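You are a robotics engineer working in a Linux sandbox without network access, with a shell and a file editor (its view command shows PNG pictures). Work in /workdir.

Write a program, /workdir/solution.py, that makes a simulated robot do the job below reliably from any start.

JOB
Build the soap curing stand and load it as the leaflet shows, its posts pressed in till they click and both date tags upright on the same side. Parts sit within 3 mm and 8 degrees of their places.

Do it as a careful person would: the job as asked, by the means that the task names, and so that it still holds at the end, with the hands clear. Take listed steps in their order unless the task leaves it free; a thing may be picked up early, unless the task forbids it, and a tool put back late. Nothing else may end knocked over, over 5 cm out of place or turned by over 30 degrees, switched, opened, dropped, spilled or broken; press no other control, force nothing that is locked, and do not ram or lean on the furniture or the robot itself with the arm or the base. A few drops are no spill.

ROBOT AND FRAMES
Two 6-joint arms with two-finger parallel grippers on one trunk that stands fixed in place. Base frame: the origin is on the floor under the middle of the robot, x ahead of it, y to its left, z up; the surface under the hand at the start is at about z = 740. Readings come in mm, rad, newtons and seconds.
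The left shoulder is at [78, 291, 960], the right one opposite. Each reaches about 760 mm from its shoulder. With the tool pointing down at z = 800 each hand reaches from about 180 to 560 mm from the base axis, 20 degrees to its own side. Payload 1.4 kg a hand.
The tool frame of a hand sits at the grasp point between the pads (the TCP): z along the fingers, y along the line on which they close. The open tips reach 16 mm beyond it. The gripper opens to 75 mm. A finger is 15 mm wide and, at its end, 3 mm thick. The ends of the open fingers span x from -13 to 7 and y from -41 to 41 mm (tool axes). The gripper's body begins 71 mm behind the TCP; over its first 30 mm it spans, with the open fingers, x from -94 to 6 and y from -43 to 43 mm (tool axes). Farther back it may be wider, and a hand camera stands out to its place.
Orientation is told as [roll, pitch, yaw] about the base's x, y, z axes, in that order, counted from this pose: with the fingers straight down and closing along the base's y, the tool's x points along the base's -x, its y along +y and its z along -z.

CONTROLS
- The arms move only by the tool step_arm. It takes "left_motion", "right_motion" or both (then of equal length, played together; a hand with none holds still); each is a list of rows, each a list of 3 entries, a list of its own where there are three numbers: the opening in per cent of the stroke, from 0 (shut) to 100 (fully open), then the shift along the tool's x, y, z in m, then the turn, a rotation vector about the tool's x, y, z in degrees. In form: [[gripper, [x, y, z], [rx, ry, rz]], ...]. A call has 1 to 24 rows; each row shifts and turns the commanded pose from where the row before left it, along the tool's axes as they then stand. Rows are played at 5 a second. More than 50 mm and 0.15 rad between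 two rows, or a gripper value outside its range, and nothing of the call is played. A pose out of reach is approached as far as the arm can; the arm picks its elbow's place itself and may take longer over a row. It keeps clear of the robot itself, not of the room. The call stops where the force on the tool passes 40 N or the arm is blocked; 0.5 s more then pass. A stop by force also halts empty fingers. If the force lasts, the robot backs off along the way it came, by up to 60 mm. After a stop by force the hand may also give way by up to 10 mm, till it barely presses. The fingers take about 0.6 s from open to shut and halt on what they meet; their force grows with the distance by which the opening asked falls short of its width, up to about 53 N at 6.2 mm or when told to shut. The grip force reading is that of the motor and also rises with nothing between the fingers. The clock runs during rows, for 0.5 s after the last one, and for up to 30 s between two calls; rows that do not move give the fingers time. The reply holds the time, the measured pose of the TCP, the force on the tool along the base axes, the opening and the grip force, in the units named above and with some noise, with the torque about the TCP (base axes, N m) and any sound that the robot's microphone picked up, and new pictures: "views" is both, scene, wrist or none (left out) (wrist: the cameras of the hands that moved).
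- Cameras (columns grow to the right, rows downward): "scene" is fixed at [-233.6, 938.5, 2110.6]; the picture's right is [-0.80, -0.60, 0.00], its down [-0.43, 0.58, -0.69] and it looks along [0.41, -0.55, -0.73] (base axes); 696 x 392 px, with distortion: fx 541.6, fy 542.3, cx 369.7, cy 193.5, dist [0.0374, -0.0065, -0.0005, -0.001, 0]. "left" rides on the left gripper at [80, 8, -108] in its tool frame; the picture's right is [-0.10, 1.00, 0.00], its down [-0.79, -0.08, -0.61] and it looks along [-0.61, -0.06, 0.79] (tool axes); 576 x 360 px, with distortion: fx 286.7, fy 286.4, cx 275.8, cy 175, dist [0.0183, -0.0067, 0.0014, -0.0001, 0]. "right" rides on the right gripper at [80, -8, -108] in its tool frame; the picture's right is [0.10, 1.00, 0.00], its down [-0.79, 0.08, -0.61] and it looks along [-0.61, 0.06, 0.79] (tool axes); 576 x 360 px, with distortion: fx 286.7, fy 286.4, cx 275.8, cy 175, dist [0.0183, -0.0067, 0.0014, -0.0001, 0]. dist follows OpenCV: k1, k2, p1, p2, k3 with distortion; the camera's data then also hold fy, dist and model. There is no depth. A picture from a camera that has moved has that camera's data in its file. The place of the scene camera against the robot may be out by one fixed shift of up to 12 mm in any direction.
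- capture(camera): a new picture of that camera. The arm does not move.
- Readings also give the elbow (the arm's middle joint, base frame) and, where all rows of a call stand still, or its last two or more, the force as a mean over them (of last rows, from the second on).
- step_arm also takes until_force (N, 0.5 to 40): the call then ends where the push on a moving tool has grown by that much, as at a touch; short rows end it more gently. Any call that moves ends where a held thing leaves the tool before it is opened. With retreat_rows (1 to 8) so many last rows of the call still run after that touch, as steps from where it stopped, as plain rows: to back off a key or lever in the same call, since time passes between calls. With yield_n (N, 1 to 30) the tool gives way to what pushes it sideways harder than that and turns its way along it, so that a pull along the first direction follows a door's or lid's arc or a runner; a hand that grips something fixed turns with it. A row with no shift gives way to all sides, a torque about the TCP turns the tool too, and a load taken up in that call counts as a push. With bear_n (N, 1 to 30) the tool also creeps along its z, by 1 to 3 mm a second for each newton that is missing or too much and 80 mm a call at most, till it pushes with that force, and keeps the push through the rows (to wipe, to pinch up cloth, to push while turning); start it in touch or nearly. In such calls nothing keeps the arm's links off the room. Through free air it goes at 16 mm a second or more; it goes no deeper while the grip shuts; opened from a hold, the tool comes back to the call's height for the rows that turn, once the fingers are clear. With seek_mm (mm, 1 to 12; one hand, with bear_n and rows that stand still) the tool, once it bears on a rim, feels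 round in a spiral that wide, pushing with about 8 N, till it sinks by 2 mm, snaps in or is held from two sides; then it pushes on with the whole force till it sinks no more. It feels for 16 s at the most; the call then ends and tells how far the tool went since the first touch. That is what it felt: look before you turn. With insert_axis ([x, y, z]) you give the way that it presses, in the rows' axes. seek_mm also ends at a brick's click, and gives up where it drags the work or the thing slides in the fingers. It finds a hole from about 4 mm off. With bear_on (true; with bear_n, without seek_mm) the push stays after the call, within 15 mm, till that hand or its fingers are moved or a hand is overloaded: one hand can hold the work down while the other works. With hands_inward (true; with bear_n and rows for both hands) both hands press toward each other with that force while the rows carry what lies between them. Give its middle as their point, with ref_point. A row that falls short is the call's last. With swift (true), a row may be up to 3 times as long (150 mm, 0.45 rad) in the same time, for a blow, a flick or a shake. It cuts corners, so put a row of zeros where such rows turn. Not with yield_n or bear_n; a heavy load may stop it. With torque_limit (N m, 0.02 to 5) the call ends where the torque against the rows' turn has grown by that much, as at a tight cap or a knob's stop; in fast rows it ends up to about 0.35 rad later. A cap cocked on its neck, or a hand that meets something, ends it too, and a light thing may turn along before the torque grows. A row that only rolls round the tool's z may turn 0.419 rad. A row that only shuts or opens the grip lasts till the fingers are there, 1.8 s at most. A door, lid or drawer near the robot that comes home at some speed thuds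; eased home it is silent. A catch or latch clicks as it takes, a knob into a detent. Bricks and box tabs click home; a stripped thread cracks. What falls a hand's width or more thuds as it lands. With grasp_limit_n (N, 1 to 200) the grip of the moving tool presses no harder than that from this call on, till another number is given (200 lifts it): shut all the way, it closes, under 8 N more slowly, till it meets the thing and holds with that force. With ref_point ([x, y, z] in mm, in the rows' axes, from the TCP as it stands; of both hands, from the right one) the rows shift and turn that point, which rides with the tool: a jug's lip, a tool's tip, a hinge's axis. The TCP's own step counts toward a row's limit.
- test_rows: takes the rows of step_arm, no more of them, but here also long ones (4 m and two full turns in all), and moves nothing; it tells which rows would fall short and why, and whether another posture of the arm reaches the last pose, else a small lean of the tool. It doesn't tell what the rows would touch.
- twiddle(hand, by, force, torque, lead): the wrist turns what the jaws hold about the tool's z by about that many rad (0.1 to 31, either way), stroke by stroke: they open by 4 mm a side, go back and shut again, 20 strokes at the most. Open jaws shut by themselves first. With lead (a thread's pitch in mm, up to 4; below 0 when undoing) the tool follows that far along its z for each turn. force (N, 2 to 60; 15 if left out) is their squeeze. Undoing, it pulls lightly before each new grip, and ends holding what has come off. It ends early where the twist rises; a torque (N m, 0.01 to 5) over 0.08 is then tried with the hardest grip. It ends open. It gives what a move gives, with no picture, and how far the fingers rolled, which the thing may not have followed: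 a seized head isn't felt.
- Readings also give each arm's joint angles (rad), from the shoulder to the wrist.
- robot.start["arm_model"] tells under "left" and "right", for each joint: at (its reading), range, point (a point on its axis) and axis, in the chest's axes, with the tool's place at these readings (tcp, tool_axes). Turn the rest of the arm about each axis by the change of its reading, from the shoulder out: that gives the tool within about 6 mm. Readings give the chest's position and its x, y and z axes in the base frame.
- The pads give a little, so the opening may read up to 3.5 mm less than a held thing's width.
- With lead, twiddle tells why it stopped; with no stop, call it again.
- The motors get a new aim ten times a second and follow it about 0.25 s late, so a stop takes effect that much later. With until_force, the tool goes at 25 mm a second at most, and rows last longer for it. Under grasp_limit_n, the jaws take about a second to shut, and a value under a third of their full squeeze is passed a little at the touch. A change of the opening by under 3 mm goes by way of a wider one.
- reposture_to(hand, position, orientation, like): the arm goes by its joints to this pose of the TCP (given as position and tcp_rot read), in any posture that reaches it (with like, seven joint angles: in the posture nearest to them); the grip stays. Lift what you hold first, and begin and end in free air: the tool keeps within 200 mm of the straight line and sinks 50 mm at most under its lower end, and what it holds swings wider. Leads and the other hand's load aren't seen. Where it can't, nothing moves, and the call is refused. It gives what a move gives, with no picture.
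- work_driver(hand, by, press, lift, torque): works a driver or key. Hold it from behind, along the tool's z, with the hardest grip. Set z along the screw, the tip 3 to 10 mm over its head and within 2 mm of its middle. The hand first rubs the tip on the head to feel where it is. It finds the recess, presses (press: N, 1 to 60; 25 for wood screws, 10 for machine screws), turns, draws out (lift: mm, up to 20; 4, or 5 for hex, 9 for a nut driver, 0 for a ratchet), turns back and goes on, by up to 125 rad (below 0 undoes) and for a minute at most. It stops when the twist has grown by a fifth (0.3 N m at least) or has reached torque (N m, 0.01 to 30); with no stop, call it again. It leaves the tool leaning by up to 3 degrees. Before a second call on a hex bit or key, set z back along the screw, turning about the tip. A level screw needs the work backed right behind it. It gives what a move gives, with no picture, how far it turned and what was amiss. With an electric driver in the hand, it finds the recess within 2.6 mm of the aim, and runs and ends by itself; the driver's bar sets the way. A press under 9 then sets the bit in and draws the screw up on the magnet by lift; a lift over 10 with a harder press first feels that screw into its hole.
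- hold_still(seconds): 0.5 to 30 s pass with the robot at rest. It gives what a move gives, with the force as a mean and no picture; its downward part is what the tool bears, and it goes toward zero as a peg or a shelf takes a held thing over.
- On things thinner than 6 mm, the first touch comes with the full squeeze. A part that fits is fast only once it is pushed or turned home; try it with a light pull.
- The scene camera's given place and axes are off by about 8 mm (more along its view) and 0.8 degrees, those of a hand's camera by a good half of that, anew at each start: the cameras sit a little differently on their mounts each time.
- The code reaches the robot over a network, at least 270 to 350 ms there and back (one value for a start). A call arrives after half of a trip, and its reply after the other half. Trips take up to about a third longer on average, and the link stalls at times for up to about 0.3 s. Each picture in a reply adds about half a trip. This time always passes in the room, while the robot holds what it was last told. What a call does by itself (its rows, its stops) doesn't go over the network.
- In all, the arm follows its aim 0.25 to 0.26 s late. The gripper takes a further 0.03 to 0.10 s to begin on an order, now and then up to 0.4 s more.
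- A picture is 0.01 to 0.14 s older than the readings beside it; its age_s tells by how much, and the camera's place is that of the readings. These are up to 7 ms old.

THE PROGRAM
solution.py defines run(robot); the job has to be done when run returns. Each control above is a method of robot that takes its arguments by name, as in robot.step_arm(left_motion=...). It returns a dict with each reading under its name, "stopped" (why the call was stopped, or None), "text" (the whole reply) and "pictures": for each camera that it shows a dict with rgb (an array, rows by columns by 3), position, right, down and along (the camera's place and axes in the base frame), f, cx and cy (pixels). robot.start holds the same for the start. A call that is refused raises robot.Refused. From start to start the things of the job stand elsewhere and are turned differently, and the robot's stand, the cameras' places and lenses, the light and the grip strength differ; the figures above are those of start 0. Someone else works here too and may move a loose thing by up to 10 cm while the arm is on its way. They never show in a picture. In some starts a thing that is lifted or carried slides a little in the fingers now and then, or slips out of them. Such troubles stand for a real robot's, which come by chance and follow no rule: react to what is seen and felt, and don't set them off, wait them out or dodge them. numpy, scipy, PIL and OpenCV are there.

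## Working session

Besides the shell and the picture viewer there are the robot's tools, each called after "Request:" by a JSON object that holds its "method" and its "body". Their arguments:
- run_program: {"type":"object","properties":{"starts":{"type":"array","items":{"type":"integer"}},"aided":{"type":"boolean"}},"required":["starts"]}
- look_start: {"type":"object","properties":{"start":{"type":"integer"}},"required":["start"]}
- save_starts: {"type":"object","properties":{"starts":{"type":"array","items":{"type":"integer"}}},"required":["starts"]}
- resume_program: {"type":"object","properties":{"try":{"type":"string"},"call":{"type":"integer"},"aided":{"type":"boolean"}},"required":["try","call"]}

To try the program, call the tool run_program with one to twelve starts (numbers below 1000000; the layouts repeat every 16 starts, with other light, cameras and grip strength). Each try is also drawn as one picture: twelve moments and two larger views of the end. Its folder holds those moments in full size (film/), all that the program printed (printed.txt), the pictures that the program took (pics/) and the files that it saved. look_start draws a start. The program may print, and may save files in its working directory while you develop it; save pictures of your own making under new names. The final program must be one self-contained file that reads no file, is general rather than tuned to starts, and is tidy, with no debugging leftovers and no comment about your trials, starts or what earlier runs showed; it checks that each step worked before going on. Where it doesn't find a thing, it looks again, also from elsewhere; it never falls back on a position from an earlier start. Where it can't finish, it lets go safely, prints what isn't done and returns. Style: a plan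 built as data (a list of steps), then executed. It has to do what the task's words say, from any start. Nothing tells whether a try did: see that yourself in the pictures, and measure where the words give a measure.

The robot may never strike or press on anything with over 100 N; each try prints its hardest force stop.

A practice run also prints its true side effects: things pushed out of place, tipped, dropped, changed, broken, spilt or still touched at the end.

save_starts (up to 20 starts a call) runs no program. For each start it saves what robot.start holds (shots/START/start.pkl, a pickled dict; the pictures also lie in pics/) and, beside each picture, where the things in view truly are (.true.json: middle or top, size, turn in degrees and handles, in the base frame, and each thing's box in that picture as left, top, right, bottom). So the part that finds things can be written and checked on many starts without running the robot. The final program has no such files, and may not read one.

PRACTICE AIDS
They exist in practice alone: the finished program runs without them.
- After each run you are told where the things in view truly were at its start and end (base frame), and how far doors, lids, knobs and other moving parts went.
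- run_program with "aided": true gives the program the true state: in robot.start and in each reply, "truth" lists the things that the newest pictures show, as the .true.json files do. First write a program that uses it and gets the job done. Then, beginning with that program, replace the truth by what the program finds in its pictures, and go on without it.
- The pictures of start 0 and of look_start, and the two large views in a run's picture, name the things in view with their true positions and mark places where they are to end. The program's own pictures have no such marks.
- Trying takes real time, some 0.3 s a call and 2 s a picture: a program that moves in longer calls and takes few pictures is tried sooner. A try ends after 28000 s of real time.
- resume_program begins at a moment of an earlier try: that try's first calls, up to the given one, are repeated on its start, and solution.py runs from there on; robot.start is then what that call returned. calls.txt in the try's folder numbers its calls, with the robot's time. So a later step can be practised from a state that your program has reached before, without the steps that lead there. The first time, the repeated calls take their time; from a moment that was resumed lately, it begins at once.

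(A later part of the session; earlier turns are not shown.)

```bash
cd /workdir && cat src/80_job.py src/90_plan.py dev/spy.py dev/trace.py dev/lib.py dev/show.py
```

```text
# ------------------------------------------------------------------------- moving things

SQUEEZE = {"soap": 25, "tag": 25, "post": 50, "deck": 50}
# How exactly a thing has to meet its seat, and how deep the seats are.
PLAY = {"soap": 0.8, "tag": 0.6, "post": 0.6, "deck": 1.2}
SEAT_DEPTH = 12.0


class Handling:
    """One move: takes a thing and leaves it in its seat, or on the table."""

    def __init__(self, scene, move):
        self.scene, self.move, self.arm, self.thing = scene, move, move.arm, move.thing
        self.target, self.anchor = move.target, move.arm.hold
        if move.seat:
            self.tray = scene.trays[move.seat.tray]
            self.in_tray = inverse(self.tray.pose) @ move.target

    def carry_out(self):
        """The deck hides the base once it is held, so the base is sighted before."""
        if self.thing.kind == "deck" and self.move.seat and not self.arm.load:
            self.scene.go(self.arm, shift(LIFT * Z) @ self.target @ self.move.grasp.pose)
            self.aim(self.arm.look())
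        if self.arm.load or self.take():
            self.scene.go(self.arm, self.tool_at(LIFT))
            if self.move.seat:
                self.insert()
            else:
                self.lower()
            self.leave()

    def grasp_pose(self):
        return swung(self.thing.pose, self.move.askew) @ self.move.grasp.pose

    def widest_opening(self):
        """The fingers open wider than they must where there is room."""
        least, obstacles = opening_for(self.move.grasp.width, self.move.askew), self.scene.obstacles(self.thing)
        joints = self.arm.solve(approach_poses(self.grasp_pose())[:3])[0]
        gaps = [obstacles.clearance(self.arm, joints, hand_balls(min(STROKE, least + more))).min() for more in (0, 6, 12)]
        return min(STROKE, least + 6 * sum(gap > min(7, gaps[0] - 0.1) for gap in gaps[1:]))

    def approach(self, pose):
        """Moves gently to a pose. The joints' friction may stop the move, but not twice at one spot."""
        arm = self.arm
        for _ in range(4):
            before = arm.pose
            stopped = arm.slide(pose, pace=5, until_force=18)
            if apart(arm.pose, pose)[0] < 4:
                return
            if not stopped:
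                arm.slide(arm.pose, onward=True)
            if apart(before, arm.pose)[0] < 3:
                break
        arm.slide(backed(arm.pose, RETREAT), pace=8)
        raise Trouble(f"the fingers met something at the {self.thing.name}")

    def take(self):
        """Grips the thing and lifts it. Returns False if it stands otherwise than the move was planned for."""
        arm, thing, grasp, planned = self.arm, self.thing, self.move.grasp, self.thing.pose
        arm.opening = self.widest_opening()
        self.scene.go(arm, backed(self.grasp_pose(), BACK_OFF))
        self.scene.confirm(arm.look(), thing)
        distance, angle = apart(planned, thing.pose)
        if distance > 9 or angle > 8:
            return False
        if arm.opening - grasp.width < 9:
            self.approach(backed(self.grasp_pose(), 34))
            self.scene.confirm(arm.look(), thing)
            arm.settle(backed(self.grasp_pose(), 30), 16 * Z, 0.7)
        self.approach(self.grasp_pose())
        astray = difference(self.grasp_pose(), arm.pose) * (1, 0, 1, 0, 1, 0)
        arm.grip(0, SQUEEZE[thing.kind])
        if not grasp.width - 4.5 < arm.width < grasp.width + 3:
            arm.grip(opening_for(grasp.width, self.move.askew))
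            arm.slide(backed(arm.pose, BACK_OFF), pace=10)
            self.scene.mislay(thing)
            raise Trouble(f"the {thing.name} was not gripped well")
        self.anchor = inverse(grasp.pose @ twist(astray))
        arm.load, arm.hold, arm.span, thing.seat = thing, self.anchor, arm.width, None
        arm.slide(shift(LIFT * Z) @ arm.pose, pace=7)
        return True

    def sight_load(self, picture):
        """Finds how the thing sits in the fingers, in which it may have slid down or swung."""
        arm, thing, tool = self.arm, self.thing, picture.tool
        prior, reaches = spread((2, 0.5, 2), (1, 2, 1), tool[:3, :3]), (8, 6, 4, 3, 2, 2)
        near = [other for other in self.scene.others(thing) if other.kind in TRAY_TOP or other.seat]
        for drops, swings, sides in (((0, 6, 12, 18, -6), (0, 9, -9, 18, -18), (0,)),
                                     ((0, 9, 18, 27), range(-48, 49, 12), (-8, 0, 8))):
            starts = [shift(-drop * Z) @ tool @ shift(side * X) @ turn(Y, swing) @ self.anchor
                      for drop, swing, side in itertools.product(drops, swings, sides)]
            fit = best_fit([picture], thing, starts, prior, reaches, near)
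            if share(fit) > 0.5:
                break
        if share(fit) > 0.36:
            if max(apart(tool @ self.anchor, fit.pose)) > 3:
                fit = fit_edges([picture], thing, fit.pose, prior, reaches[2:], near)
                self.anchor = inverse(tool) @ fit.pose
            arm.hold = inverse(tool) @ fit.pose
        thing.pose = tool @ arm.hold
        return fit

    def aim(self, picture):
        """Finds the seat as this picture has it, if it shows enough of the tray."""
        seen = self.scene.sight_tray(picture, self.tray, self.target @ inverse(self.in_tray))
        if seen is not None:
            self.target = seen @ self.in_tray
        return seen is not None

    def sight(self):
        picture = self.arm.look()
        self.sight_load(picture)
        if self.move.seat and self.thing.kind != "deck":
            self.aim(picture)

    def tool_at(self, height, offset=(0, 0)):
        """The tool's pose when the thing is so high above its target."""
        return shift(np.r_[offset, height]) @ self.target @ inverse(self.arm.hold)

    def height(self):
        return (self.arm.pose @ self.arm.hold)[2, 3] - self.target[2, 3]

    def sink(self, height):
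        """Moves straight down or up to a height. Returns how far the thing stays above it."""
        arm = self.arm
        aimed = (arm.aim @ arm.hold)[2, 3] - self.target[2, 3]
        arm.slide(shift((height - aimed) * Z) @ arm.aim, pace=3.5, onward=True)
        return self.height() - height

    def line_up(self):
        """Brings the thing upright above its target, however it has come to sit in the fingers."""
        for _ in range(3):
            self.sight()
            distance, angle = apart(self.tool_at(self.height()), self.arm.pose)
            if distance < 6 and angle < 4:
                return
            joints, room = self.arm.solve(np.array([self.tool_at(height) for height in (0, LIFT)]))
            gap = self.scene.obstacles(self.thing).clearance(self.arm, joints, hand_balls(self.arm.width)).min()
            if room.min() < -6 or gap < -3:
                raise Trouble(f"the {self.thing.name} has moved too far in the fingers")
            if self.height() < SEAT_DEPTH + 4:
                self.sink(LIFT)
            self.arm.slide(self.tool_at(LIFT - 4), pace=6)

    def insert(self):
        """Lowers the thing into its seat. Where it meets the rim, it looks again and tries beside."""
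        arm, thing = self.arm, self.thing
        self.line_up()
        for attempt in range(18):
            offset = spokes(8)[attempt * 3 % 8, :2] * max(0, attempt - 1) ** 0.5 * PLAY[thing.kind]
            foot = carry(arm.hold, -FOOT[thing.kind] * self.target[2, :3])
            arm.settle(self.tool_at(SEAT_DEPTH + 3.5, offset), foot, PLAY[thing.kind])
            if self.push_home():
                return
            self.sink(SEAT_DEPTH + 4)
            if max(apart(self.tool_at(self.height()), arm.pose)) > 6:
                self.line_up()
        self.sink(LIFT)
        raise Trouble(f"the {thing.name} does not go into its place")

    def push_home(self):
        """Lowers the thing by steps. Where it stays behind, a look tells the rim from the seat.

        A post has to click, or to stand the hardest push at its full depth.
        """
        arm, post = self.arm, self.thing.kind == "post"
        arm.heard = ""
        for height in (7, 2, -3, -9, -15) if post else (7, 2, -3, -7):
            self.sink(height)
            if self.height() > max(height, 0) + 2.8:
                self.sight()
                if self.height() > SEAT_DEPTH - 3.5:
                    return False
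            if height < 0 and self.height() < 3.5 and (not post or "snap" in arm.heard):
                break
        if not post:
            self.sight()
        return self.height() < 4 and apart(self.target, arm.pose @ arm.hold)[1] < 6

    def lower(self):
        """Lowers the thing till the table bears it."""
        self.line_up()
        for height in (3, -3, -7, -11):
            if self.sink(height) > 2.5 and height < 0:
                break

    def leave(self):
        """Lets go, backs off and checks that the thing stands as it should."""
        arm, thing, seat = self.arm, self.thing, self.move.seat
        if (arm.pose - arm.aim)[2, 3] > 4.5:
            self.sink(self.height() - 2)
        thing.pose, arm.load = self.target if seat else arm.pose @ arm.hold, None
        arm.grip(release_for(self.move.grasp.width))
        arm.slide(backed(arm.pose, RETREAT), pace=8)
        picture = arm.look()
        thing.seat = seat
        if seat and thing.kind != "deck":
            self.aim(picture)
        self.scene.confirm(picture, thing)
        if seat:
            distance, angle = apart(self.target, thing.pose)
            if distance > 5.5 or angle > 9:
                thing.seat = None
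                raise Trouble(f"the {thing.name} does not sit in its place")
            thing.pose = self.tray.pose @ self.in_tray


class Job:
    """Works through the steps of a plan."""

    def __init__(self, robot, plan):
        self.scene = Scene(robot, [seat for step in plan for seat in step.seats])
        self.troubles = (Trouble, robot.Refused)

    def open_seats(self, *steps):
        """The empty seats of the first of these steps that has any."""
        for step in steps:
            seats = [seat for seat in step.seats if all(thing.seat != seat for thing in self.scene.things)]
            if seats:
                return seats
        return []

    def planner(self, thing, without=()):
        scene = self.scene
        return Planner(scene.arms, scene.table, thing, [other for other in scene.others(thing) if other not in without])

    def next_move(self, seats):
        """Shares the loose things out among the seats and chooses the move to make first."""
        scene, pairs, direct = self.scene, [], {}
        for arm in scene.arms:
            if arm.load:
                return self.onward_move(arm, seats)
        for kind, colour in sorted({seat[:2] for seat in seats}):
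            own = [seat for seat in seats if seat[:2] == (kind, colour)]
            loose = [thing for thing in scene.things if (thing.kind, thing.colour, thing.seat) == (kind, colour, None)]
            for thing in loose:
                planner = self.planner(thing)
                for seat in own:
                    move = planner.move_to(seat, scene.seat_pose(seat), scene.active, True)
                    far = 8 + norm(thing.position - scene.seat_pose(seat)[:3, 3]) / 300
                    direct[thing, seat] = (move.cost if move else far), move
            pairs += min((list(zip(things, own)) for things in itertools.permutations(loose, len(own))),
                         key=lambda share_out: sum(direct[pair][0] for pair in share_out))
        # Far posts go in first, since near ones would be in the way.
        pairs.sort(key=lambda pair: direct[pair][0] - (pair[1].kind == "post") * scene.seat_pose(pair[1])[0, 3] / 25)
        for thing, seat in pairs:
            cost, move = direct[thing, seat]
            if cost > REGRASP_COST:
                move = self.planner(thing).move_to(seat, scene.seat_pose(seat), scene.active, False)
            if move:
                return move
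        for thing, seat in pairs:
            move = self.clearing_move(thing, seat)
            if move:
                return move
        raise Trouble(f"the {pairs[0][0].name} can't be taken")

    def onward_move(self, arm, seats):
        """A move for a thing that is still held: to a seat, or else to the table for a new grip."""
        scene, thing = self.scene, arm.load
        thing.pose = arm.pose @ arm.hold
        planner = self.planner(thing)
        moves = [planner.move_to(seat, scene.seat_pose(seat), arm, True)
                 for seat in seats if seat[:2] == (thing.kind, thing.colour)]
        move = min(filter(None, moves), key=lambda move: move.cost, default=None)
        if move is None or thing.kind in ("soap", "deck") and len(thing.failures) % 2 == 0:
            move = planner.move_aside() or move or planner.move_aside(any_stance=True)
        if move is None:
            raise Trouble(f"there is no place for the {thing.name}")
        return move

    def clearing_move(self, thing, seat):
        """A move that takes away a loose soap which leaves the thing or the hand no room."""
        scene = self.scene
        loose = [other for other in scene.others(thing) if other.kind == "soap" and not other.seat]
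        move = self.planner(thing, loose).move_to(seat, scene.seat_pose(seat), scene.active, False)
        if move:
            tools = approach_poses(np.array([swung(thing.pose, move.askew), move.target]) @ move.grasp.pose)
            joints = move.arm.solve(tools.reshape(-1, 4, 4))[0]
            balls = hand_balls(opening_for(move.grasp.width, move.askew))
            for other in loose:
                gap = min(Obstacles([other]).clearance(move.arm, joints, balls).min(),
                          Obstacles([other]).gaps(carry(move.target, surface_points(thing))).min())
                aside = self.planner(other).move_aside([thing.position, move.target[:3, 3]]) if gap < 3 else None
                if aside:
                    return aside
        return None

    def make(self, move):
        """Makes a move, and notes how the hand stood if it fails."""
        arm, thing = move.arm, move.thing
        try:
            Handling(self.scene, move).carry_out()
        except Dropped:
            thing.pose, arm.load = arm.pose @ arm.hold, None
            self.scene.mislay(thing)
            raise
        except self.troubles:
            thing.failures.append((arm, arm.pose))
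            raise

    def work_off(self, steps):
        """Fills the seats of the last step, and any of the steps before that have come empty."""
        for _ in range(6 * len(steps[-1].seats) + 8):
            try:
                self.scene.find_lost()
                if not self.open_seats(*steps):
                    return
                self.make(self.next_move(self.open_seats(*steps)))
            except self.troubles as trouble:
                print(f"Trying again: {trouble}")
        raise Trouble("too many tries have failed")

    def finish(self):
        """Sets down what a hand may still hold, and takes the hands out of the way."""
        for _ in range(4):
            try:
                for arm in self.scene.arms:
                    if arm.load:
                        self.make(self.onward_move(arm, []))
                self.scene.park(self.scene.active)
                return
            except self.troubles as trouble:
                print(f"Trying again: {trouble}")


# ------------------------------------------------------------------------------ the plan

Step = namedtuple("Step", "title seats")


def pockets(tray, *colours):
    """A tray's six pockets from left to right, as seen from the side with the slot."""
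    height = TRAY_TOP[tray] - POCKET_DEPTH + SOAP_HALF[2]
    return [Seat("soap", colour, tray, (0, y, height)) for colour, y in zip(colours, POCKETS_Y)]


def slot(tray, colour):
    return [Seat("tag", colour, tray, (SLOT_X, 0, TRAY_TOP[tray] - SLOT_DEPTH + TAG_HALF[2]))]


PLAN = [
    Step("stand the lower soaps in the base",
         pockets("base", "charcoal", "clay", "charcoal", "clay", "charcoal", "clay")),
    Step("put the blue tag into the base", slot("base", "blue")),
    Step("press the four posts in till they click",
         [Seat("post", "wood", "base", (x, y, PLATE_TOP["base"] + POST_BODY / 2)) for x, y in HOLES.values()]),
    Step("set the deck on the posts, its slot above that of the base",
         [Seat("deck", "wood", "base", (0, 0, PLATE_TOP["base"] + POST_BODY))]),
    Step("stand the upper soaps in the deck",
         pockets("deck", "rose", "honey", "rose", "honey", "rose", "honey")),
    Step("put the orange tag into the deck", slot("deck", "orange")),
]


def run(robot):
    job = Job(robot, PLAN)
    try:
        job.scene.survey()
        for count in range(len(PLAN)):
            job.work_off(PLAN[:count + 1])
    except job.troubles as trouble:
        print(f"Stopped: {trouble}")
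        print("Not done:", "; ".join(step.title for step in PLAN if job.open_seats(step)))
    job.finish()


import pickle, time, os, traceback
np.set_printoptions(precision=1, suppress=True, linewidth=200)
cv2.setNumThreads(1)
LOG = open("log.txt", "w") if os.path.basename(os.path.dirname(os.getcwd())) == "runs" else None


def say(*a):
    print(*a, file=LOG, flush=True)


def packed(r):
    r = dict(r); r["pictures"] = {h: {**p, "rgb": cv2.imencode(".png", np.asarray(p["rgb"], np.uint8))[1]} for h, p in r.get("pictures", {}).items()}
    return r


class Spy:
    def __init__(s, robot):
        s.r = robot; s.start = robot.start; s.Refused = robot.Refused; s.n = 0; s.t0 = time.time(); s.truth = None
        s.f = open("log.pkl", "wb"); pickle.dump(packed(s.start), s.f)

    def __getattr__(s, name):
        def call(**k):
            r = getattr(s.r, name)(**k); s.n += 1; pickle.dump((name, k, packed(r)), s.f); s.f.flush()
            if r.get("truth"): s.truth = r["truth"]
            if name != "capture":
                h = "left" if "left_motion" in k else "right"
                say("   #%d t%.0f/%.0f/%.0f %s n%d" % (s.n, r["time_s"], time.time() - s.t0, time.process_time(), h[0], len(k.get(h + "_motion", []))),
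                    " ".join("%s=%s" % (a[:5], b) for a, b in k.items() if "motion" not in a),
                    np.array(r[h + "_position"]), "F", np.array(r[h + "_contact_force"]), "w", r[h + "_gripper_width"], r[h + "_finger_force"], (r["stopped"] or "")[:110], r.get("heard") or "")
            else: say("   #%d picture %s" % (s.n, k["camera"]))
            return r
        return call


_run = run
_print = print
def print(*a, **k):
    if "file" in k: return _print(*a, **k)
    say("!!", *a)
    global _n
    _n += 1
    if _n < 7 or str(a[0]).startswith(("Stopped", "Not done", "END")): _print(*[str(x)[:110] for x in a])
_n = 0
STATE = open("state.pkl", "wb") if LOG else None
D = np.array([1, 1, 1, 57.3, 57.3, 57.3])
def lean_of(M): return int(np.degrees(np.arctan2(-M[2, 0], -M[2, 2])))
def snap(tag):
    sc = JOB.scene
    pickle.dump((SPY.n, tag, [a.error for a in sc.arms], [(t.kind, t.colour, t.pose, t.seat and tuple(t.seat)) for t in sc.things],
                 [(a.name, a.hold) for a in sc.arms if a.load], sc.table and dict(sc.table.__dict__)), STATE); STATE.flush()
def wrap(cls, name, before=None, after=None):
    old = getattr(cls, name)
    def new(self, *a, **k):
        keep = before(self, *a, **k) if before else None
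        r = old(self, *a, **k)
        if after: after(self, keep, r, *a, **k)
        return r
    setattr(cls, name, new)
def _init(self, keep, r, *a):
    global JOB
    JOB = self
wrap(Job, "__init__", None, _init)
def _move(s):
    m = s.move; snap("move")
    say("MOVE", m.thing.name, m.thing.position, m.arm.name, "w%d lean %d>%d askew %d cost %.1f" % (m.grasp.width, lean_of(m.thing.pose @ m.grasp.pose), lean_of(m.target @ m.grasp.pose), m.askew, m.cost), "SEAT" if m.seat else "STAGE", m.target[:3, 3])
wrap(Handling, "carry_out", _move)
wrap(Scene, "survey", None, lambda s, k, r: (snap("survey"), say("SURVEY", [(t.name, t.position.round().tolist()) for t in s.things], "lost", [t.name for t in s.lost])))
wrap(Scene, "confirm", lambda s, p, t: (snap("confirm " + t.name), t.pose)[1], lambda s, k, r, p, t: say("  confirm", t.name, step_between(k, t.pose) * D, "share %.2f n%d" % (share(r), r.samples)))
wrap(Scene, "sight_tray", lambda s, p, t, st: (snap("tray"), t.pose)[1], lambda s, k, r, p, t, st: say("  tray", None if r is None else step_between(k, r) * D, "MOVED" if t.pose is not k else ""))
wrap(Handling, "sight_load", lambda s, p: (snap("load"), p.tool @ s.arm.hold)[1], lambda s, k, r, p: say("  load", step_between(k, r.pose) * D, "share %.2f n%d" % (share(r), r.samples), "rel", step_between(s.target, s.thing.pose) * D))
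wrap(Handling, "sink", None, lambda s, k, r, h: say("  sunk to %.0f" % h, step_between(s.target, s.arm.pose @ s.arm.hold) * D))
wrap(Handling, "push_home", None, lambda s, k, r: say("  HOME" if r else "  PECK", s.thing.name, "%.1f" % s.height(), s.arm.heard))
wrap(Scene, "mislay", lambda s, t: (snap("mislay"), say("  MISLAY", t.name, t.position)))
wrap(Scene, "pick_out", lambda s, *a: (snap("search"), list(s.lost))[1], lambda s, k, r, *a: say("  FOUND", [(t.name, t.position.round().tolist(), t.pose[2, :3].round(2).tolist(), bool(t.seat)) for t in k if t not in s.lost], "lost", [t.name for t in s.lost]))
_refit = refit
def run(robot):
    global SPY
    SPY = Spy(robot)
    try: _run(SPY)
    except Exception: say(traceback.format_exc()); _print(traceback.format_exc()[-250:])
    snap("end"); print("END calls %d cpu %.0f troubles %d seated %d" % (SPY.n, time.process_time(), _n, sum(bool(t.seat) for t in JOB.scene.things)))
import sys,pickle,glob,time,os;sys.path.insert(0,'/workdir/dev')
exec(compile(''.join(open(f).read() for f in sorted(glob.glob('/workdir/src/*.py'))),'/workdir/v/built.py','exec'))
open('/workdir/v/built.py','w').write(''.join(open(f).read() for f in sorted(glob.glob('/workdir/src/*.py'))))
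np.set_printoptions(precision=2,suppress=True,linewidth=190)
from sheet import sheet
def arms_of(st):
    class R: start=st
    return {h:Arm(R,h,k) for h,k in (('left',1),('right',-1))}
def overlay(p,things,k=2,im=None,others=()):
    if im is None: im=cv2.resize(p.rgb,None,fx=k,fy=k,interpolation=cv2.INTER_CUBIC)
    for t in things:
        pts=visible_edges(p,t,t.pose,others)[0]
        for u in p.project(pts): cv2.circle(im,tuple(int(v) for v in np.round((u+.5)*k-.5)),1 if k>2 else 0,(0,255,255),-1)
    return im
def handline(p,im,k=2):
    m=cv2.resize(p.hand,None,fx=k,fy=k);cs,_=cv2.findContours(m,cv2.RETR_LIST,cv2.CHAIN_APPROX_NONE);cv2.drawContours(im,cs,-1,(255,0,255),1);return im
def unpack(r):
    r['pictures']={h:{**p,'rgb':cv2.imdecode(p['rgb'],1)} for h,p in r['pictures'].items()};return r
def readlog(d):
    f=open(d+'/log.pkl','rb');st=unpack(pickle.load(f));L=[]
    while True:
        try: n,k,r=pickle.load(f)
        except Exception: return st,L
        L.append((n,k,unpack(r)))
def survey_of(s):
    d='/workdir/runs/007_start%d'%s;st,L=readlog(d);A=arms_of(st);E,T=pickle.load(open(d+'/cal.pkl','rb'))
    A['right'].error,A['left'].error=E;P=[]
    for n,k,r in L:
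        if n=='capture': P.append(Picture(r['pictures'][k['camera']],A[k['camera']]))
        else:
            for a in A.values(): a.note(r)
    return A,P,[Thing('base','brown',T[0]),Thing('deck','wood',T[1])],st
sys.path.insert(0,'/workdir')
def truth_things(s):
    from tr import things
    os.chdir('/workdir');out=[]
    for t in things(s%16):
        n=t['name'].split()
        if n[-1]=='soap':
            M=level(t['centre'],t['yaw']-90)
            if t['tilt']==90: M=M@turn(X,90)
            x=Thing('soap',n[1],M);x.tilt=t['tilt'];out.append(x)
        if n[-1]=='tag': x=Thing('tag',n[0],level(t['centre'],0));x.tilt=0;out.append(x)
    b=[x for x in out if x.colour=='orange'][0].position+(188,260,0)
    for y in (229,281,333,385): x=Thing('post','wood',level((b[0]-188,b[1]+y,802),0));x.tilt=0;out.append(x)
    return out,b
def detail(p,t,pose=None,others=(),k=5,size=300):
    pose=t.pose if pose is None else pose
    pts,nr,kd=visible_edges(p,t,pose,others);c=p.project(pose[:3,3]);o=c-size/2/k
    im=cv2.warpAffine(p.rgb,np.array([[k,0,-o[0]*k],[0,k,-o[1]*k]],float),(size,size),flags=cv2.INTER_CUBIC)
    if len(pts):
        ac=unit((nr@p.pose[:3,:3])[:,:2]);px=p.project(pts);off,cl=match_edges(p,t,px,ac,kd,2)
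        for u,a,f,w in zip(px,ac,off,cl):
            g=w*np.exp(-.5*(f/.6)**2);cv2.circle(im,tuple(np.round((u-o)*k).astype(int).tolist()),1,(0,255,255) if g>.5 else (255,0,0) if w<.5 else (255,255,0),-1)
    return im
class Run:
    def __init__(s,d):
        s.d=d='/workdir/runs/'+d;f=open(d+'/log.pkl','rb');s.st=unpack(pickle.load(f));s.L=[None];s.S=[]
        while True:
            try: s.L.append(pickle.load(f))
            except Exception: break
        f=open(d+'/state.pkl','rb')
        while True:
            try: s.S.append(pickle.load(f))
            except Exception: break
        s.A=arms_of(s.st);s.A['right'].error,s.A['left'].error=s.S[-1][2]
    def pic(s,n):
        k=s.L[n][1];a=s.A[k['camera']]
        for m in range(n-1,0,-1):
            if s.L[m][0]=='step_arm': a.note(s.L[m][2]);break
        p=s.L[n][2]['pictures'][k['camera']];return Picture({**p,'rgb':cv2.imdecode(p['rgb'],1)},a)
    def snap(s,n,tag=''):
        c=[x for x in s.S if x[0]<=n and x[1].startswith(tag)];x=[y for y in c if y[0]==c[-1][0]][0]
        T=[]
        for k,c,M,seat in x[3]: T.append(Thing(k,c,M));T[-1].seat=seat and Seat(*seat)
        tab=Table.__new__(Table);tab.__dict__.update(x[5] or {});return T,dict(x[4]),tab
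    def truth(s,n): return s.L[n][2].get('truth')
def grid(ims,cols,name='v/a.png'):
    h=max(i.shape[0] for i in ims);w=max(i.shape[1] for i in ims);ims=[np.pad(i,((0,h-i.shape[0]),(0,w-i.shape[1]),(0,0))) for i in ims]
    ims+=[ims[0]*0]*(-len(ims)%cols);cv2.imwrite('/workdir/'+name,np.vstack([np.hstack(ims[k:k+cols]) for k in range(0,len(ims),cols)])[...,::-1])
def label(im,t): cv2.putText(im,str(t),(4,16),0,.55,(255,255,0),2);return im
from lib import *
R=Run(sys.argv[1]);ims=[];k=float(os.environ.get('K',1))
for n in map(int,sys.argv[2:]):
    p=R.pic(n);T=R.snap(n)[0];im=cv2.resize(p.rgb,None,fx=k,fy=k,interpolation=cv2.INTER_CUBIC)
    for t in T:
        if norm(t.position-p.pose[:3,3])<480: overlay(p,[t],k,im,[x for x in T if x is not t])
    ims.append(label(im,n))
grid(ims,int(os.environ.get('C',3 if k==1 else 2)))
```

```bash
cd /workdir && ls runs runs/009_start5 && cat dev/t9.py dev/t16.py dev/t17.py dev/ed.py && grep -n -A60 "MOVE deck" runs/009_start5/log.txt | head -130
```

```text
runs:
002_start3
003_start0
004_start7
005_start0
005_start11
005_start14
005_start7
006_start7
007_start12
007_start13
007_start14
007_start15
007_start2
007_start3
007_start5
007_start6
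007_start8
007_start9
008_start0
008_start10
008_start7
009_start0
009_start1
009_start11
009_start3
009_start5
009_start7
010_start0
011_start0

runs/009_start5:
calls.txt
film
film.png
log.pkl
log.txt
pics
printed.txt
solution.py
state.pkl
from lib import *
cv2.setNumThreads(1)
def layout(s):
    st=pickle.load(open('/workdir/shots/%d/start.pkl'%s,'rb'));TT,b=truth_things(s)
    class R: start=st;Refused=KeyError
    J=Job(R,PLAN);sc=J.scene
    from tr import things
    tr={t['name']:t for t in things(s)}
    T=[Thing(k,c,level(np.r_[tr[n]['centre'][:2],746],tr[n]['yaw']+90)) for k,c,n in (('base','brown','curing stand base'),('deck','wood','upper deck'))]
    if os.path.exists('/workdir/v/things%d.pkl'%s):
        class U(pickle.Unpickler):
            def find_class(s,m,n): return Table if n=='Table' else super().find_class(m,n)
        tab0,L=U(open('/workdir/v/things%d.pkl'%s,'rb')).load();ly=tab0.leaflet[0][1,3]-tab0.origin[1]
        for t in TT:
            if t.kind=='soap':
                M=min((M for k,c,M in L if c==t.colour),key=lambda M:norm(M[:3,3]-t.position)).copy();M[:3,3]=t.position;t.pose=M
    else: ly=0
    seq=[0*X,0*X,ly*Y]
    import lib;old=lib.best_shift;lib.best_shift=lambda *a:seq.pop(0)
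    tab=Table([],Thing('base','',shift(b)));lib.best_shift=old
    tab.holders=[(shift((b[0]-188,b[1]+307,753)),np.array([20,112,7.]))]+[(shift(np.r_[t.position[:2],754]),np.array([13,19,8.])) for t in TT if t.kind=='tag']
    sc.table,sc.things,sc.trays=tab,T+TT,{t.kind:t for t in T}
    return J
def lean_of(M): return int(np.degrees(np.arctan2(-M[2,0],-M[2,2])))
if __name__=='__main__':
  for s in map(int,sys.argv[1:]):
    J=layout(s);sc=J.scene;t0=time.process_time();n=0;out=[]
    while J.open_seats(*PLAN) and n<60:
        seats=J.open_seats(*PLAN);n+=1
        try: m=J.next_move(seats)
        except Trouble as e:
            t=[t for t in sc.things if not t.seat and (t.kind,t.colour)==seats[0][:2]][0];out.append('\n   STUCK %s %s\n'%(t.name,t.position));t.seat=seats[0];t.pose=sc.seat_pose(t.seat);continue
        t=m.thing;sc.active=m.arm
        if not m.seat or m.cost>2.9 or m.askew or t.kind in os.environ.get('SHOW',''): out.append('[%s %s%s w%d l%d>%d a%d %s c%.1f%s]'%(t.name[:6],m.arm.name[0],t.position[:2].astype(int),m.grasp.width,lean_of(t.pose@m.grasp.pose),lean_of(m.target@m.grasp.pose),m.askew,'' if m.seat else 'STAGE',m.cost,' z%d'%m.grasp.pose[2,3] if t.kind=='post' else ''))
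        t.pose,t.seat=m.target,m.seat
    print(s,'moves',n,'cpu %.0f'%(time.process_time()-t0),' '.join(out),flush=True)
from lib import *
R=Run(sys.argv[1]);c=np.array(list(map(float,sys.argv[3:6])))
for n in range(1,len(R.L)):
    if R.L[n][0]=='capture':
        for t in R.truth(n) or []:
            if sys.argv[2] in t['name'] and norm(np.array(t['centre'])-c)<22: print(n,{k:v for k,v in t.items() if k not in('name',)})
from lib import *
# when do things change tilt without being held
for d in sys.argv[1:]:
    R=Run(d);last={};print('==',d)
    for n in range(1,len(R.L)):
        if R.L[n][0]=='capture':
            for t in R.truth(n) or []:
                key=(t['name'],)+tuple(np.round(np.array(t['centre'])/30).astype(int))
                if 8<t['tilt']<82 and key not in last: last[key]=1;print('  ',n,t['name'],t['centre'],t['tilt'])
    for n in range(1,len(R.L)):
        k=R.L[n][1];h='left' if 'left_motion' in k else 'right'
        if R.L[n][0]=='step_arm' and len(k[h+'_motion'])==1 and 57<k[h+'_motion'][0][0]<60: print('   release',n,R.L[n-1][2][h+'_gripper_width'],R.L[n][2][h+'_gripper_width'],R.L[n][2]['time_s']-R.L[n-1][2]['time_s'])
def sub(p,*pairs):
    p='/workdir/'+p;s=open(p).read()
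    for a,b in zip(pairs[::2],pairs[1::2]):
        assert s.count(a)==1,(p,a,s.count(a));s=s.replace(a,b)
    open(p,'w').write(s)
def between(p,a,b,new):
    p='/workdir/'+p;s=open(p).read();i=s.index(a);j=s.index(b,i) if b else len(s);open(p,'w').write(s[:i]+new+s[j:])
539:MOVE deck [ 395.  -122.9  746. ] right w10 lean 22>22 askew 0 cost 0.3 SEAT [ 535.2 -122.4  846. ]
540-   #326 t586/987/52 r n8  [ 534.7 -131.8  916.3] F [-4.3 -2.3 -1.8] w 25.9 0.0  
541-   #327 picture right
542-  tray None 
543-   #328 t588/991/52 r n7  [ 384.2 -131.8  841.5] F [ 0.3 -0.9 -0.8] w 31.4 0.1  
544-   #329 picture right
545-  MISLAY deck [ 395.  -122.9  746. ]
546-!! Trying again: the deck is not where it was
547-   #330 t592/996/52 r n8  [ 366.3 -112.7  958.9] F [ 0.6  0.1 -0.2] w 0.0 0.1  
548-   #331 picture right
549-   #332 t596/1001/52 r n17  [ 387.2 -169.3  956.5] F [-0.6 -0.9 -0.9] w 0.0 0.1  
550-   #333 picture right
551-   #334 t600/1007/52 r n12  [ 276.3 -166.3  902.1] F [ 1.8  1.3 -1. ] w 0.0 0.1  
552-   #335 picture right
553-  FOUND [('deck', [395.0, -123.0, 747.0], [0.0, 0.0, 1.0], False)] lost []
554:MOVE deck [ 395.2 -122.9  746.5] right w10 lean 22>22 askew 0 cost 0.3 SEAT [ 535.2 -122.4  846. ]
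555-   #336 t604/1013/53 r n10  [ 533.3 -132.6  909.6] F [7.8 2.7 1.4] w 0.0 0.1  
556-   #337 picture right
557-  tray None 
558-   #338 t607/1016/53 r n7  [ 386.8 -135.   845.8] F [ 0.  -1.1 -0.7] w 32.2 0.0  
559-   #339 picture right
560-  confirm deck [10.5  8.   7.8  0.8 -1.2  0.2] share 0.92 n344
561:MOVE deck [ 405.7 -115.   754.3] right w10 lean 23>22 askew 0 cost 0.3 SEAT [ 535.2 -122.4  846. ]
562-   #340 t610/1021/53 r n7  [ 533.6 -130.1  912.7] F [7.6 2.8 0.4] w 32.2 0.0  
563-   #341 picture right
564-  tray None 
565-   #342 t613/1024/53 r n7  [ 399.9 -125.3  854.2] F [-1.2 -1.2 -1.5] w 32.2 0.0  
566-   #343 picture right
567-  confirm deck [ 8.7  5.3  6.7  0.7 -1.1  0. ] share 0.94 n322
568:MOVE deck [ 414.4 -109.7  761. ] right w10 lean 24>22 askew 0 cost 0.3 SEAT [ 535.2 -122.4  846. ]
569-   #344 t616/1029/53 r n7  [ 532.9 -134.5  915.4] F [7.1 2.5 2. ] w 32.2 0.1  
570-   #345 picture right
571-  tray None 
572-   #346 t618/1032/53 r n6  [ 405.  -122.9  853.6] F [ 0.2 -0.3 -1.4] w 32.2 0.0  
573-   #347 picture right
574-  confirm deck [ 1.9  1.2  1.6  0.1 -0.2 -0. ] share 0.94 n313
575-   #348 t622/1037/53 r n11 until=18 [ 416.1 -120.5  812.7] F [-5.7 -1.7 11.7] w 32.2 0.1  
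576-   #349 t623/1038/53 r n1  [ 417.7 -119.3  815.9] F [-0.5 -0.5 -1.8] w 32.2 0.1  
577-   #350 t625/1041/53 r n3 until=18 [ 417.2 -121.1  812.2] F [-5.  -0.6 14.4] w 32.2 0.1  
578-   #351 t626/1042/53 r n1  [ 418.  -121.2  814.2] F [-1.7  0.1 -1. ] w 32.2 0.0  
579-   #352 t628/1044/53 r n5  [ 411.  -121.6  847.1] F [ 0.2 -0.6 -1.2] w 32.2 0.1  
580-!! Trying again: the fingers met something at the deck
581:MOVE deck [ 416.3 -108.5  762.6] right w10 lean 25>22 askew 0 cost 0.3 SEAT [ 535.2 -122.4  846. ]
582-   #353 t630/1046/53 r n6  [ 530.7 -129.5  911.3] F [5.3 2.2 0.8] w 32.2 0.0  
583-   #354 picture right
584-  tray None 
585-   #355 t633/1050/53 r n6  [ 409.  -122.4  859.1] F [-0.9  0.9 -1.8] w 32.2 0.1  
586-   #356 picture right
587-  confirm deck [ 2.5  0.8  1.7  0.2 -0.3  0. ] share 0.94 n303
588-   #357 t637/1056/54 r n12 until=18 [ 416.4 -121.1  812.7] F [-2.7  0.3 11.3] w 32.2 0.0  
589-   #358 t638/1058/54 r n1  [ 416.9 -120.8  814.5] F [-1.5 -0.9 -0.8] w 32.2 0.1  
590-   #359 t640/1061/54 r n2 until=18 [ 417.  -121.   813.6] F [-1.1 -0.2  4.3] w 32.2 0.0 stopped in row 2 (right hand): the force on the tool changed by as much as was asked; the commanded pose now l 
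591-   #360 t642/1063/54 r n5  [ 411.8 -122.4  848.1] F [ 0.8 -0.2 -1.3] w 32.2 0.0  
592-!! Trying again: the fingers met something at the deck
593:MOVE deck [ 418.8 -107.7  764.4] right w10 lean 25>22 askew 0 cost 0.3 SEAT [ 535.2 -122.4  846. ]
594-   #361 t644/1065/54 r n6  [ 533.4 -130.5  916. ] F [-3.8 -1.1  0.4] w 32.2 0.0  
595-   #362 picture right
596-  tray None 
597-   #363 t646/1069/54 r n6  [ 406.7 -121.7  857.8] F [ 0.7 -0.6 -2.1] w 32.2 0.0  
598-   #364 picture right
599-  confirm deck [ 1.2  1.3  1.3  0.1 -0.2  0. ] share 0.94 n317
600-   #365 t650/1073/54 r n11 until=18 [ 416.4 -117.9  812.8] F [-5.  -0.6 10.8] w 32.2 0.0  
601-   #366 t651/1076/54 r n1  [ 416.1 -116.5  813.9] F [-0.6 -0.4  2.7] w 32.2 0.7  
602-   #367 t652/1079/54 r n2 until=18 [ 416.9 -118.4  812.3] F [-4.1  1.1 14.6] w 32.1 0.1  
603-   #368 t654/1081/54 r n1  [ 417.5 -118.5  813.8] F [-1.2  0.   2. ] w 32.1 0.1  
604-   #369 t656/1084/54 r n5  [ 410.9 -120.5  846.7] F [ 1.5  0.3 -1.9] w 32.1 0.1  
605-!! Trying again: the fingers met something at the deck
606:MOVE deck [ 420.1 -106.4  765.7] right w10 lean 25>22 askew 0 cost 0.3 SEAT [ 535.2 -122.4  846. ]
607-   #370 t658/1087/54 r n6  [ 533.8 -129.8  914.4] F [7.6 2.6 0.9] w 32.1 0.1  
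608-   #371 picture right
609-  tray None 
610-   #372 t660/1090/54 r n6  [ 409.2 -117.8  861.4] F [ 0.1 -0.9 -2.9] w 32.1 0.1  
611-   #373 picture right
612-  confirm deck [ 1.5  1.2  1.2  0.1 -0.2 -0. ] share 0.95 n318
613-   #374 t664/1096/54 r n12 until=18 [ 419.5 -120.4  813. ] F [-5.4 -1.4  8.7] w 32.1 0.0  
614-   #375 t665/1100/54 r n1  [ 419.3 -121.7  814.5] F [-1.9 -1.4 -0.9] w 32.1 0.0  
615-   #376 t667/1102/54 r n2 until=18 [ 419.2 -120.6  813.1] F [-1.9  0.1 13.2] w 32.1 0.2  
616-   #377 t668/1105/54 r n1  [ 419.1 -121.4  814.1] F [-0.4 -0.6 -1.3] w 32.1 0.0  
617-   #378 t670/1106/54 r n5  [ 412.8 -121.   847.8] F [ 0.6  0.3 -0.9] w 32.1 0.1  
618-!! Trying again: the fingers met something at the deck
619:MOVE deck [ 421.6 -105.3  766.9] right w10 lean 25>22 askew 0 cost 0.3 SEAT [ 535.2 -122.4  846. ]
620-   #379 t672/1108/54 r n6  [ 532.2 -132.1  914.2] F [7.4 2.5 1. ] w 32.1 0.0  
621-   #380 picture right
622-  tray None 
623-   #381 t674/1112/54 r n6  [ 415.  -116.6  861.4] F [-0.3 -2.1 -1.1] w 32.1 0.1  
624-   #382 picture right
625-  confirm deck [ 1.2  0.4  0.9  0.1 -0.2  0. ] share 0.94 n296
626-   #383 t678/1116/54 r n11 until=18 [ 417.3 -120.3  813.1] F [-2.7  0.   6. ] w 32.1 0.1  
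627-   #384 t680/1119/54 r n1  [ 417.1 -120.8  814.4] F [ 1.3  1.1 -2.3] w 32.1 0.0  
628-   #385 t681/1121/54 r n2 until=18 [ 417.8 -120.8  812.9] F [-3.1  0.2 11.3] w 32.1 0.1  
629-   #386 t682/1123/54 r n1  [ 418.  -121.   813.8] F [-0.5 -0.6  0.8] w 31.8 0.1  
630-   #387 t684/1126/54 r n5  [ 409.2 -122.6  846.2] F [-0.4 -1.3 -1.2] w 32.1 0.0  
631-!! Trying again: the fingers met something at the deck
632:MOVE deck [ 422.8 -104.8  767.8] right w10 lean 25>22 askew 0 cost 0.3 SEAT [ 535.2 -122.4  846. ]
633-   #388 t686/1129/54 r n6  [ 533.7 -134.9  913.6] F [6.7 3.2 0.6] w 32.1 0.0  
634-   #389 picture right
635-  tray None 
636-   #390 t688/1133/54 r n6  [ 413.9 -115.2  866.2] F [-3.2 -2.4  0.1] w 32.1 0.1  
637-   #391 picture right
638-  confirm deck [-2.7 -1.7 -2.2 -0.1  0.4 -0.1] share 0.94 n294
639-   #392 t693/1140/55 r n13 until=18 [ 414.9 -121.1  812.7] F [-5.3 -2.4 13.6] w 32.1 0.0  
640-   #393 t694/1143/55 r n1  [ 414.2 -121.   814. ] F [-1.7 -0.7  0.4] w 32.1 0.1  
641-   #394 t696/1146/55 r n2 until=18 [ 414.1 -120.8  813.7] F [ 0.2 -0.5  4.4] w 32.1 0.0 stopped in row 2 (right hand): the force on the tool changed by as much as was asked; the commanded pose now l 
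642-   #395 t697/1149/55 r n5  [ 404.8 -122.   846. ] F [ 0.5  0.6 -1.3] w 32.1 0.1  
643-!! Trying again: the fingers met something at the deck
644:MOVE deck [ 420.1 -106.5  765.6] right w10 lean 25>22 askew 0 cost 0.3 SEAT [ 535.2 -122.4  846. ]
645-   #396 t700/1152/55 r n7  [ 532.  -132.1  916.1] F [5.6 2.4 2.2] w 32.1 0.1  
646-   #397 picture right
647-  tray None 
648-   #398 t702/1157/55 r n6  [ 412.7 -120.4  858.6] F [ 0.1  0.3 -2.2] w 32.1 0.1  
649-   #399 picture right
650-  confirm deck [-4.5 -3.1 -3.7 -0.4  0.5  0. ] share 0.95 n264
651-   #400 t707/1163/55 r n12 until=18 [ 414.2 -122.   813.8] F [-1.2  0.2  4.3] w 32.1 0.0 stopped in row 12 (right hand): the force on the tool changed by as much as was asked; the commanded pose now  
652-   #401 t708/1166/55 r n3 until=18 [ 414.3 -122.1  813.7] F [-1.5 -0.5  5.8] w 32.1 0.1 stopped in row 3 (right hand): the force on the tool changed by as much as was asked; the commanded pose now l 
653-   #402 t710/1169/55 r n5  [ 408.1 -123.   844.4] F [ 0.8 -0.4 -1.2] w 32.1 0.0  
654-!! Trying again: the fingers met something at the deck
655:MOVE deck [ 415.5 -109.6  761.9] right w10 lean 25>22 askew 0 cost 0.3 SEAT [ 535.2 -122.4  846. ]
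656-   #403 t713/1171/55 r n6  [ 531.3 -133.4  913.7] F [-1.  -0.7 -1.1] w 32.1 0.1  
657-   #404 picture right
658-  tray None 
659-   #405 t715/1175/55 r n6  [ 405.2 -120.8  857.8] F [-0.5 -0.7 -2.4] w 32.1 0.1  
660-   #406 picture right
661-  confirm deck [ 3.5  2.8  2.8  0.3 -0.4  0. ] share 0.95 n319
662-   #407 t720/1181/55 r n11 until=18 [ 417.8 -119.9  813.8] F [-2.5 -2.3  3. ] w 32.1 0.1 stopped in row 11 (right hand): the force on the tool changed by as much as was asked; the commanded pose now  
663-   #408 t721/1184/55 r n2 until=18 [ 418.  -120.   813.5] F [-3.4 -1.2  2.3] w 32.1 0.4 stopped in row 2 (right hand): the force on the tool changed by as much as was asked; the commanded pose now l 
664-   #409 t723/1186/55 r n5  [ 411.8 -120.9  843.9] F [ 0.6 -0.5 -1.2] w 32.1 0.1  
665-!! Trying again: the fingers met something at the deck
666:MOVE deck [ 419.1 -106.8  764.7] right w10 lean 25>22 askew 0 cost 0.3 SEAT [ 535.2 -122.4  846. ]
667-   #410 t725/1188/55 r n6  [ 534.4 -133.1  913. ] F [6.6 2.3 2.1] w 32.1 0.1  
668-   #411 picture right
```

View /workdir/start0/pics/000_scene.png

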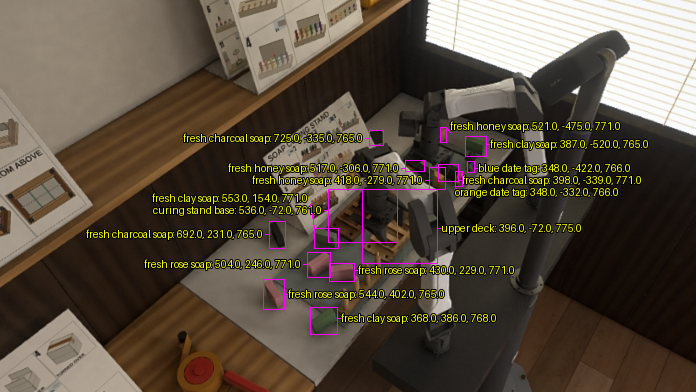

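```bash
cd /workdir/dev && K=1.5 C=2 timeout 100 python show.py 009_start5 327 329 339 343
```

```text
(no output)
```

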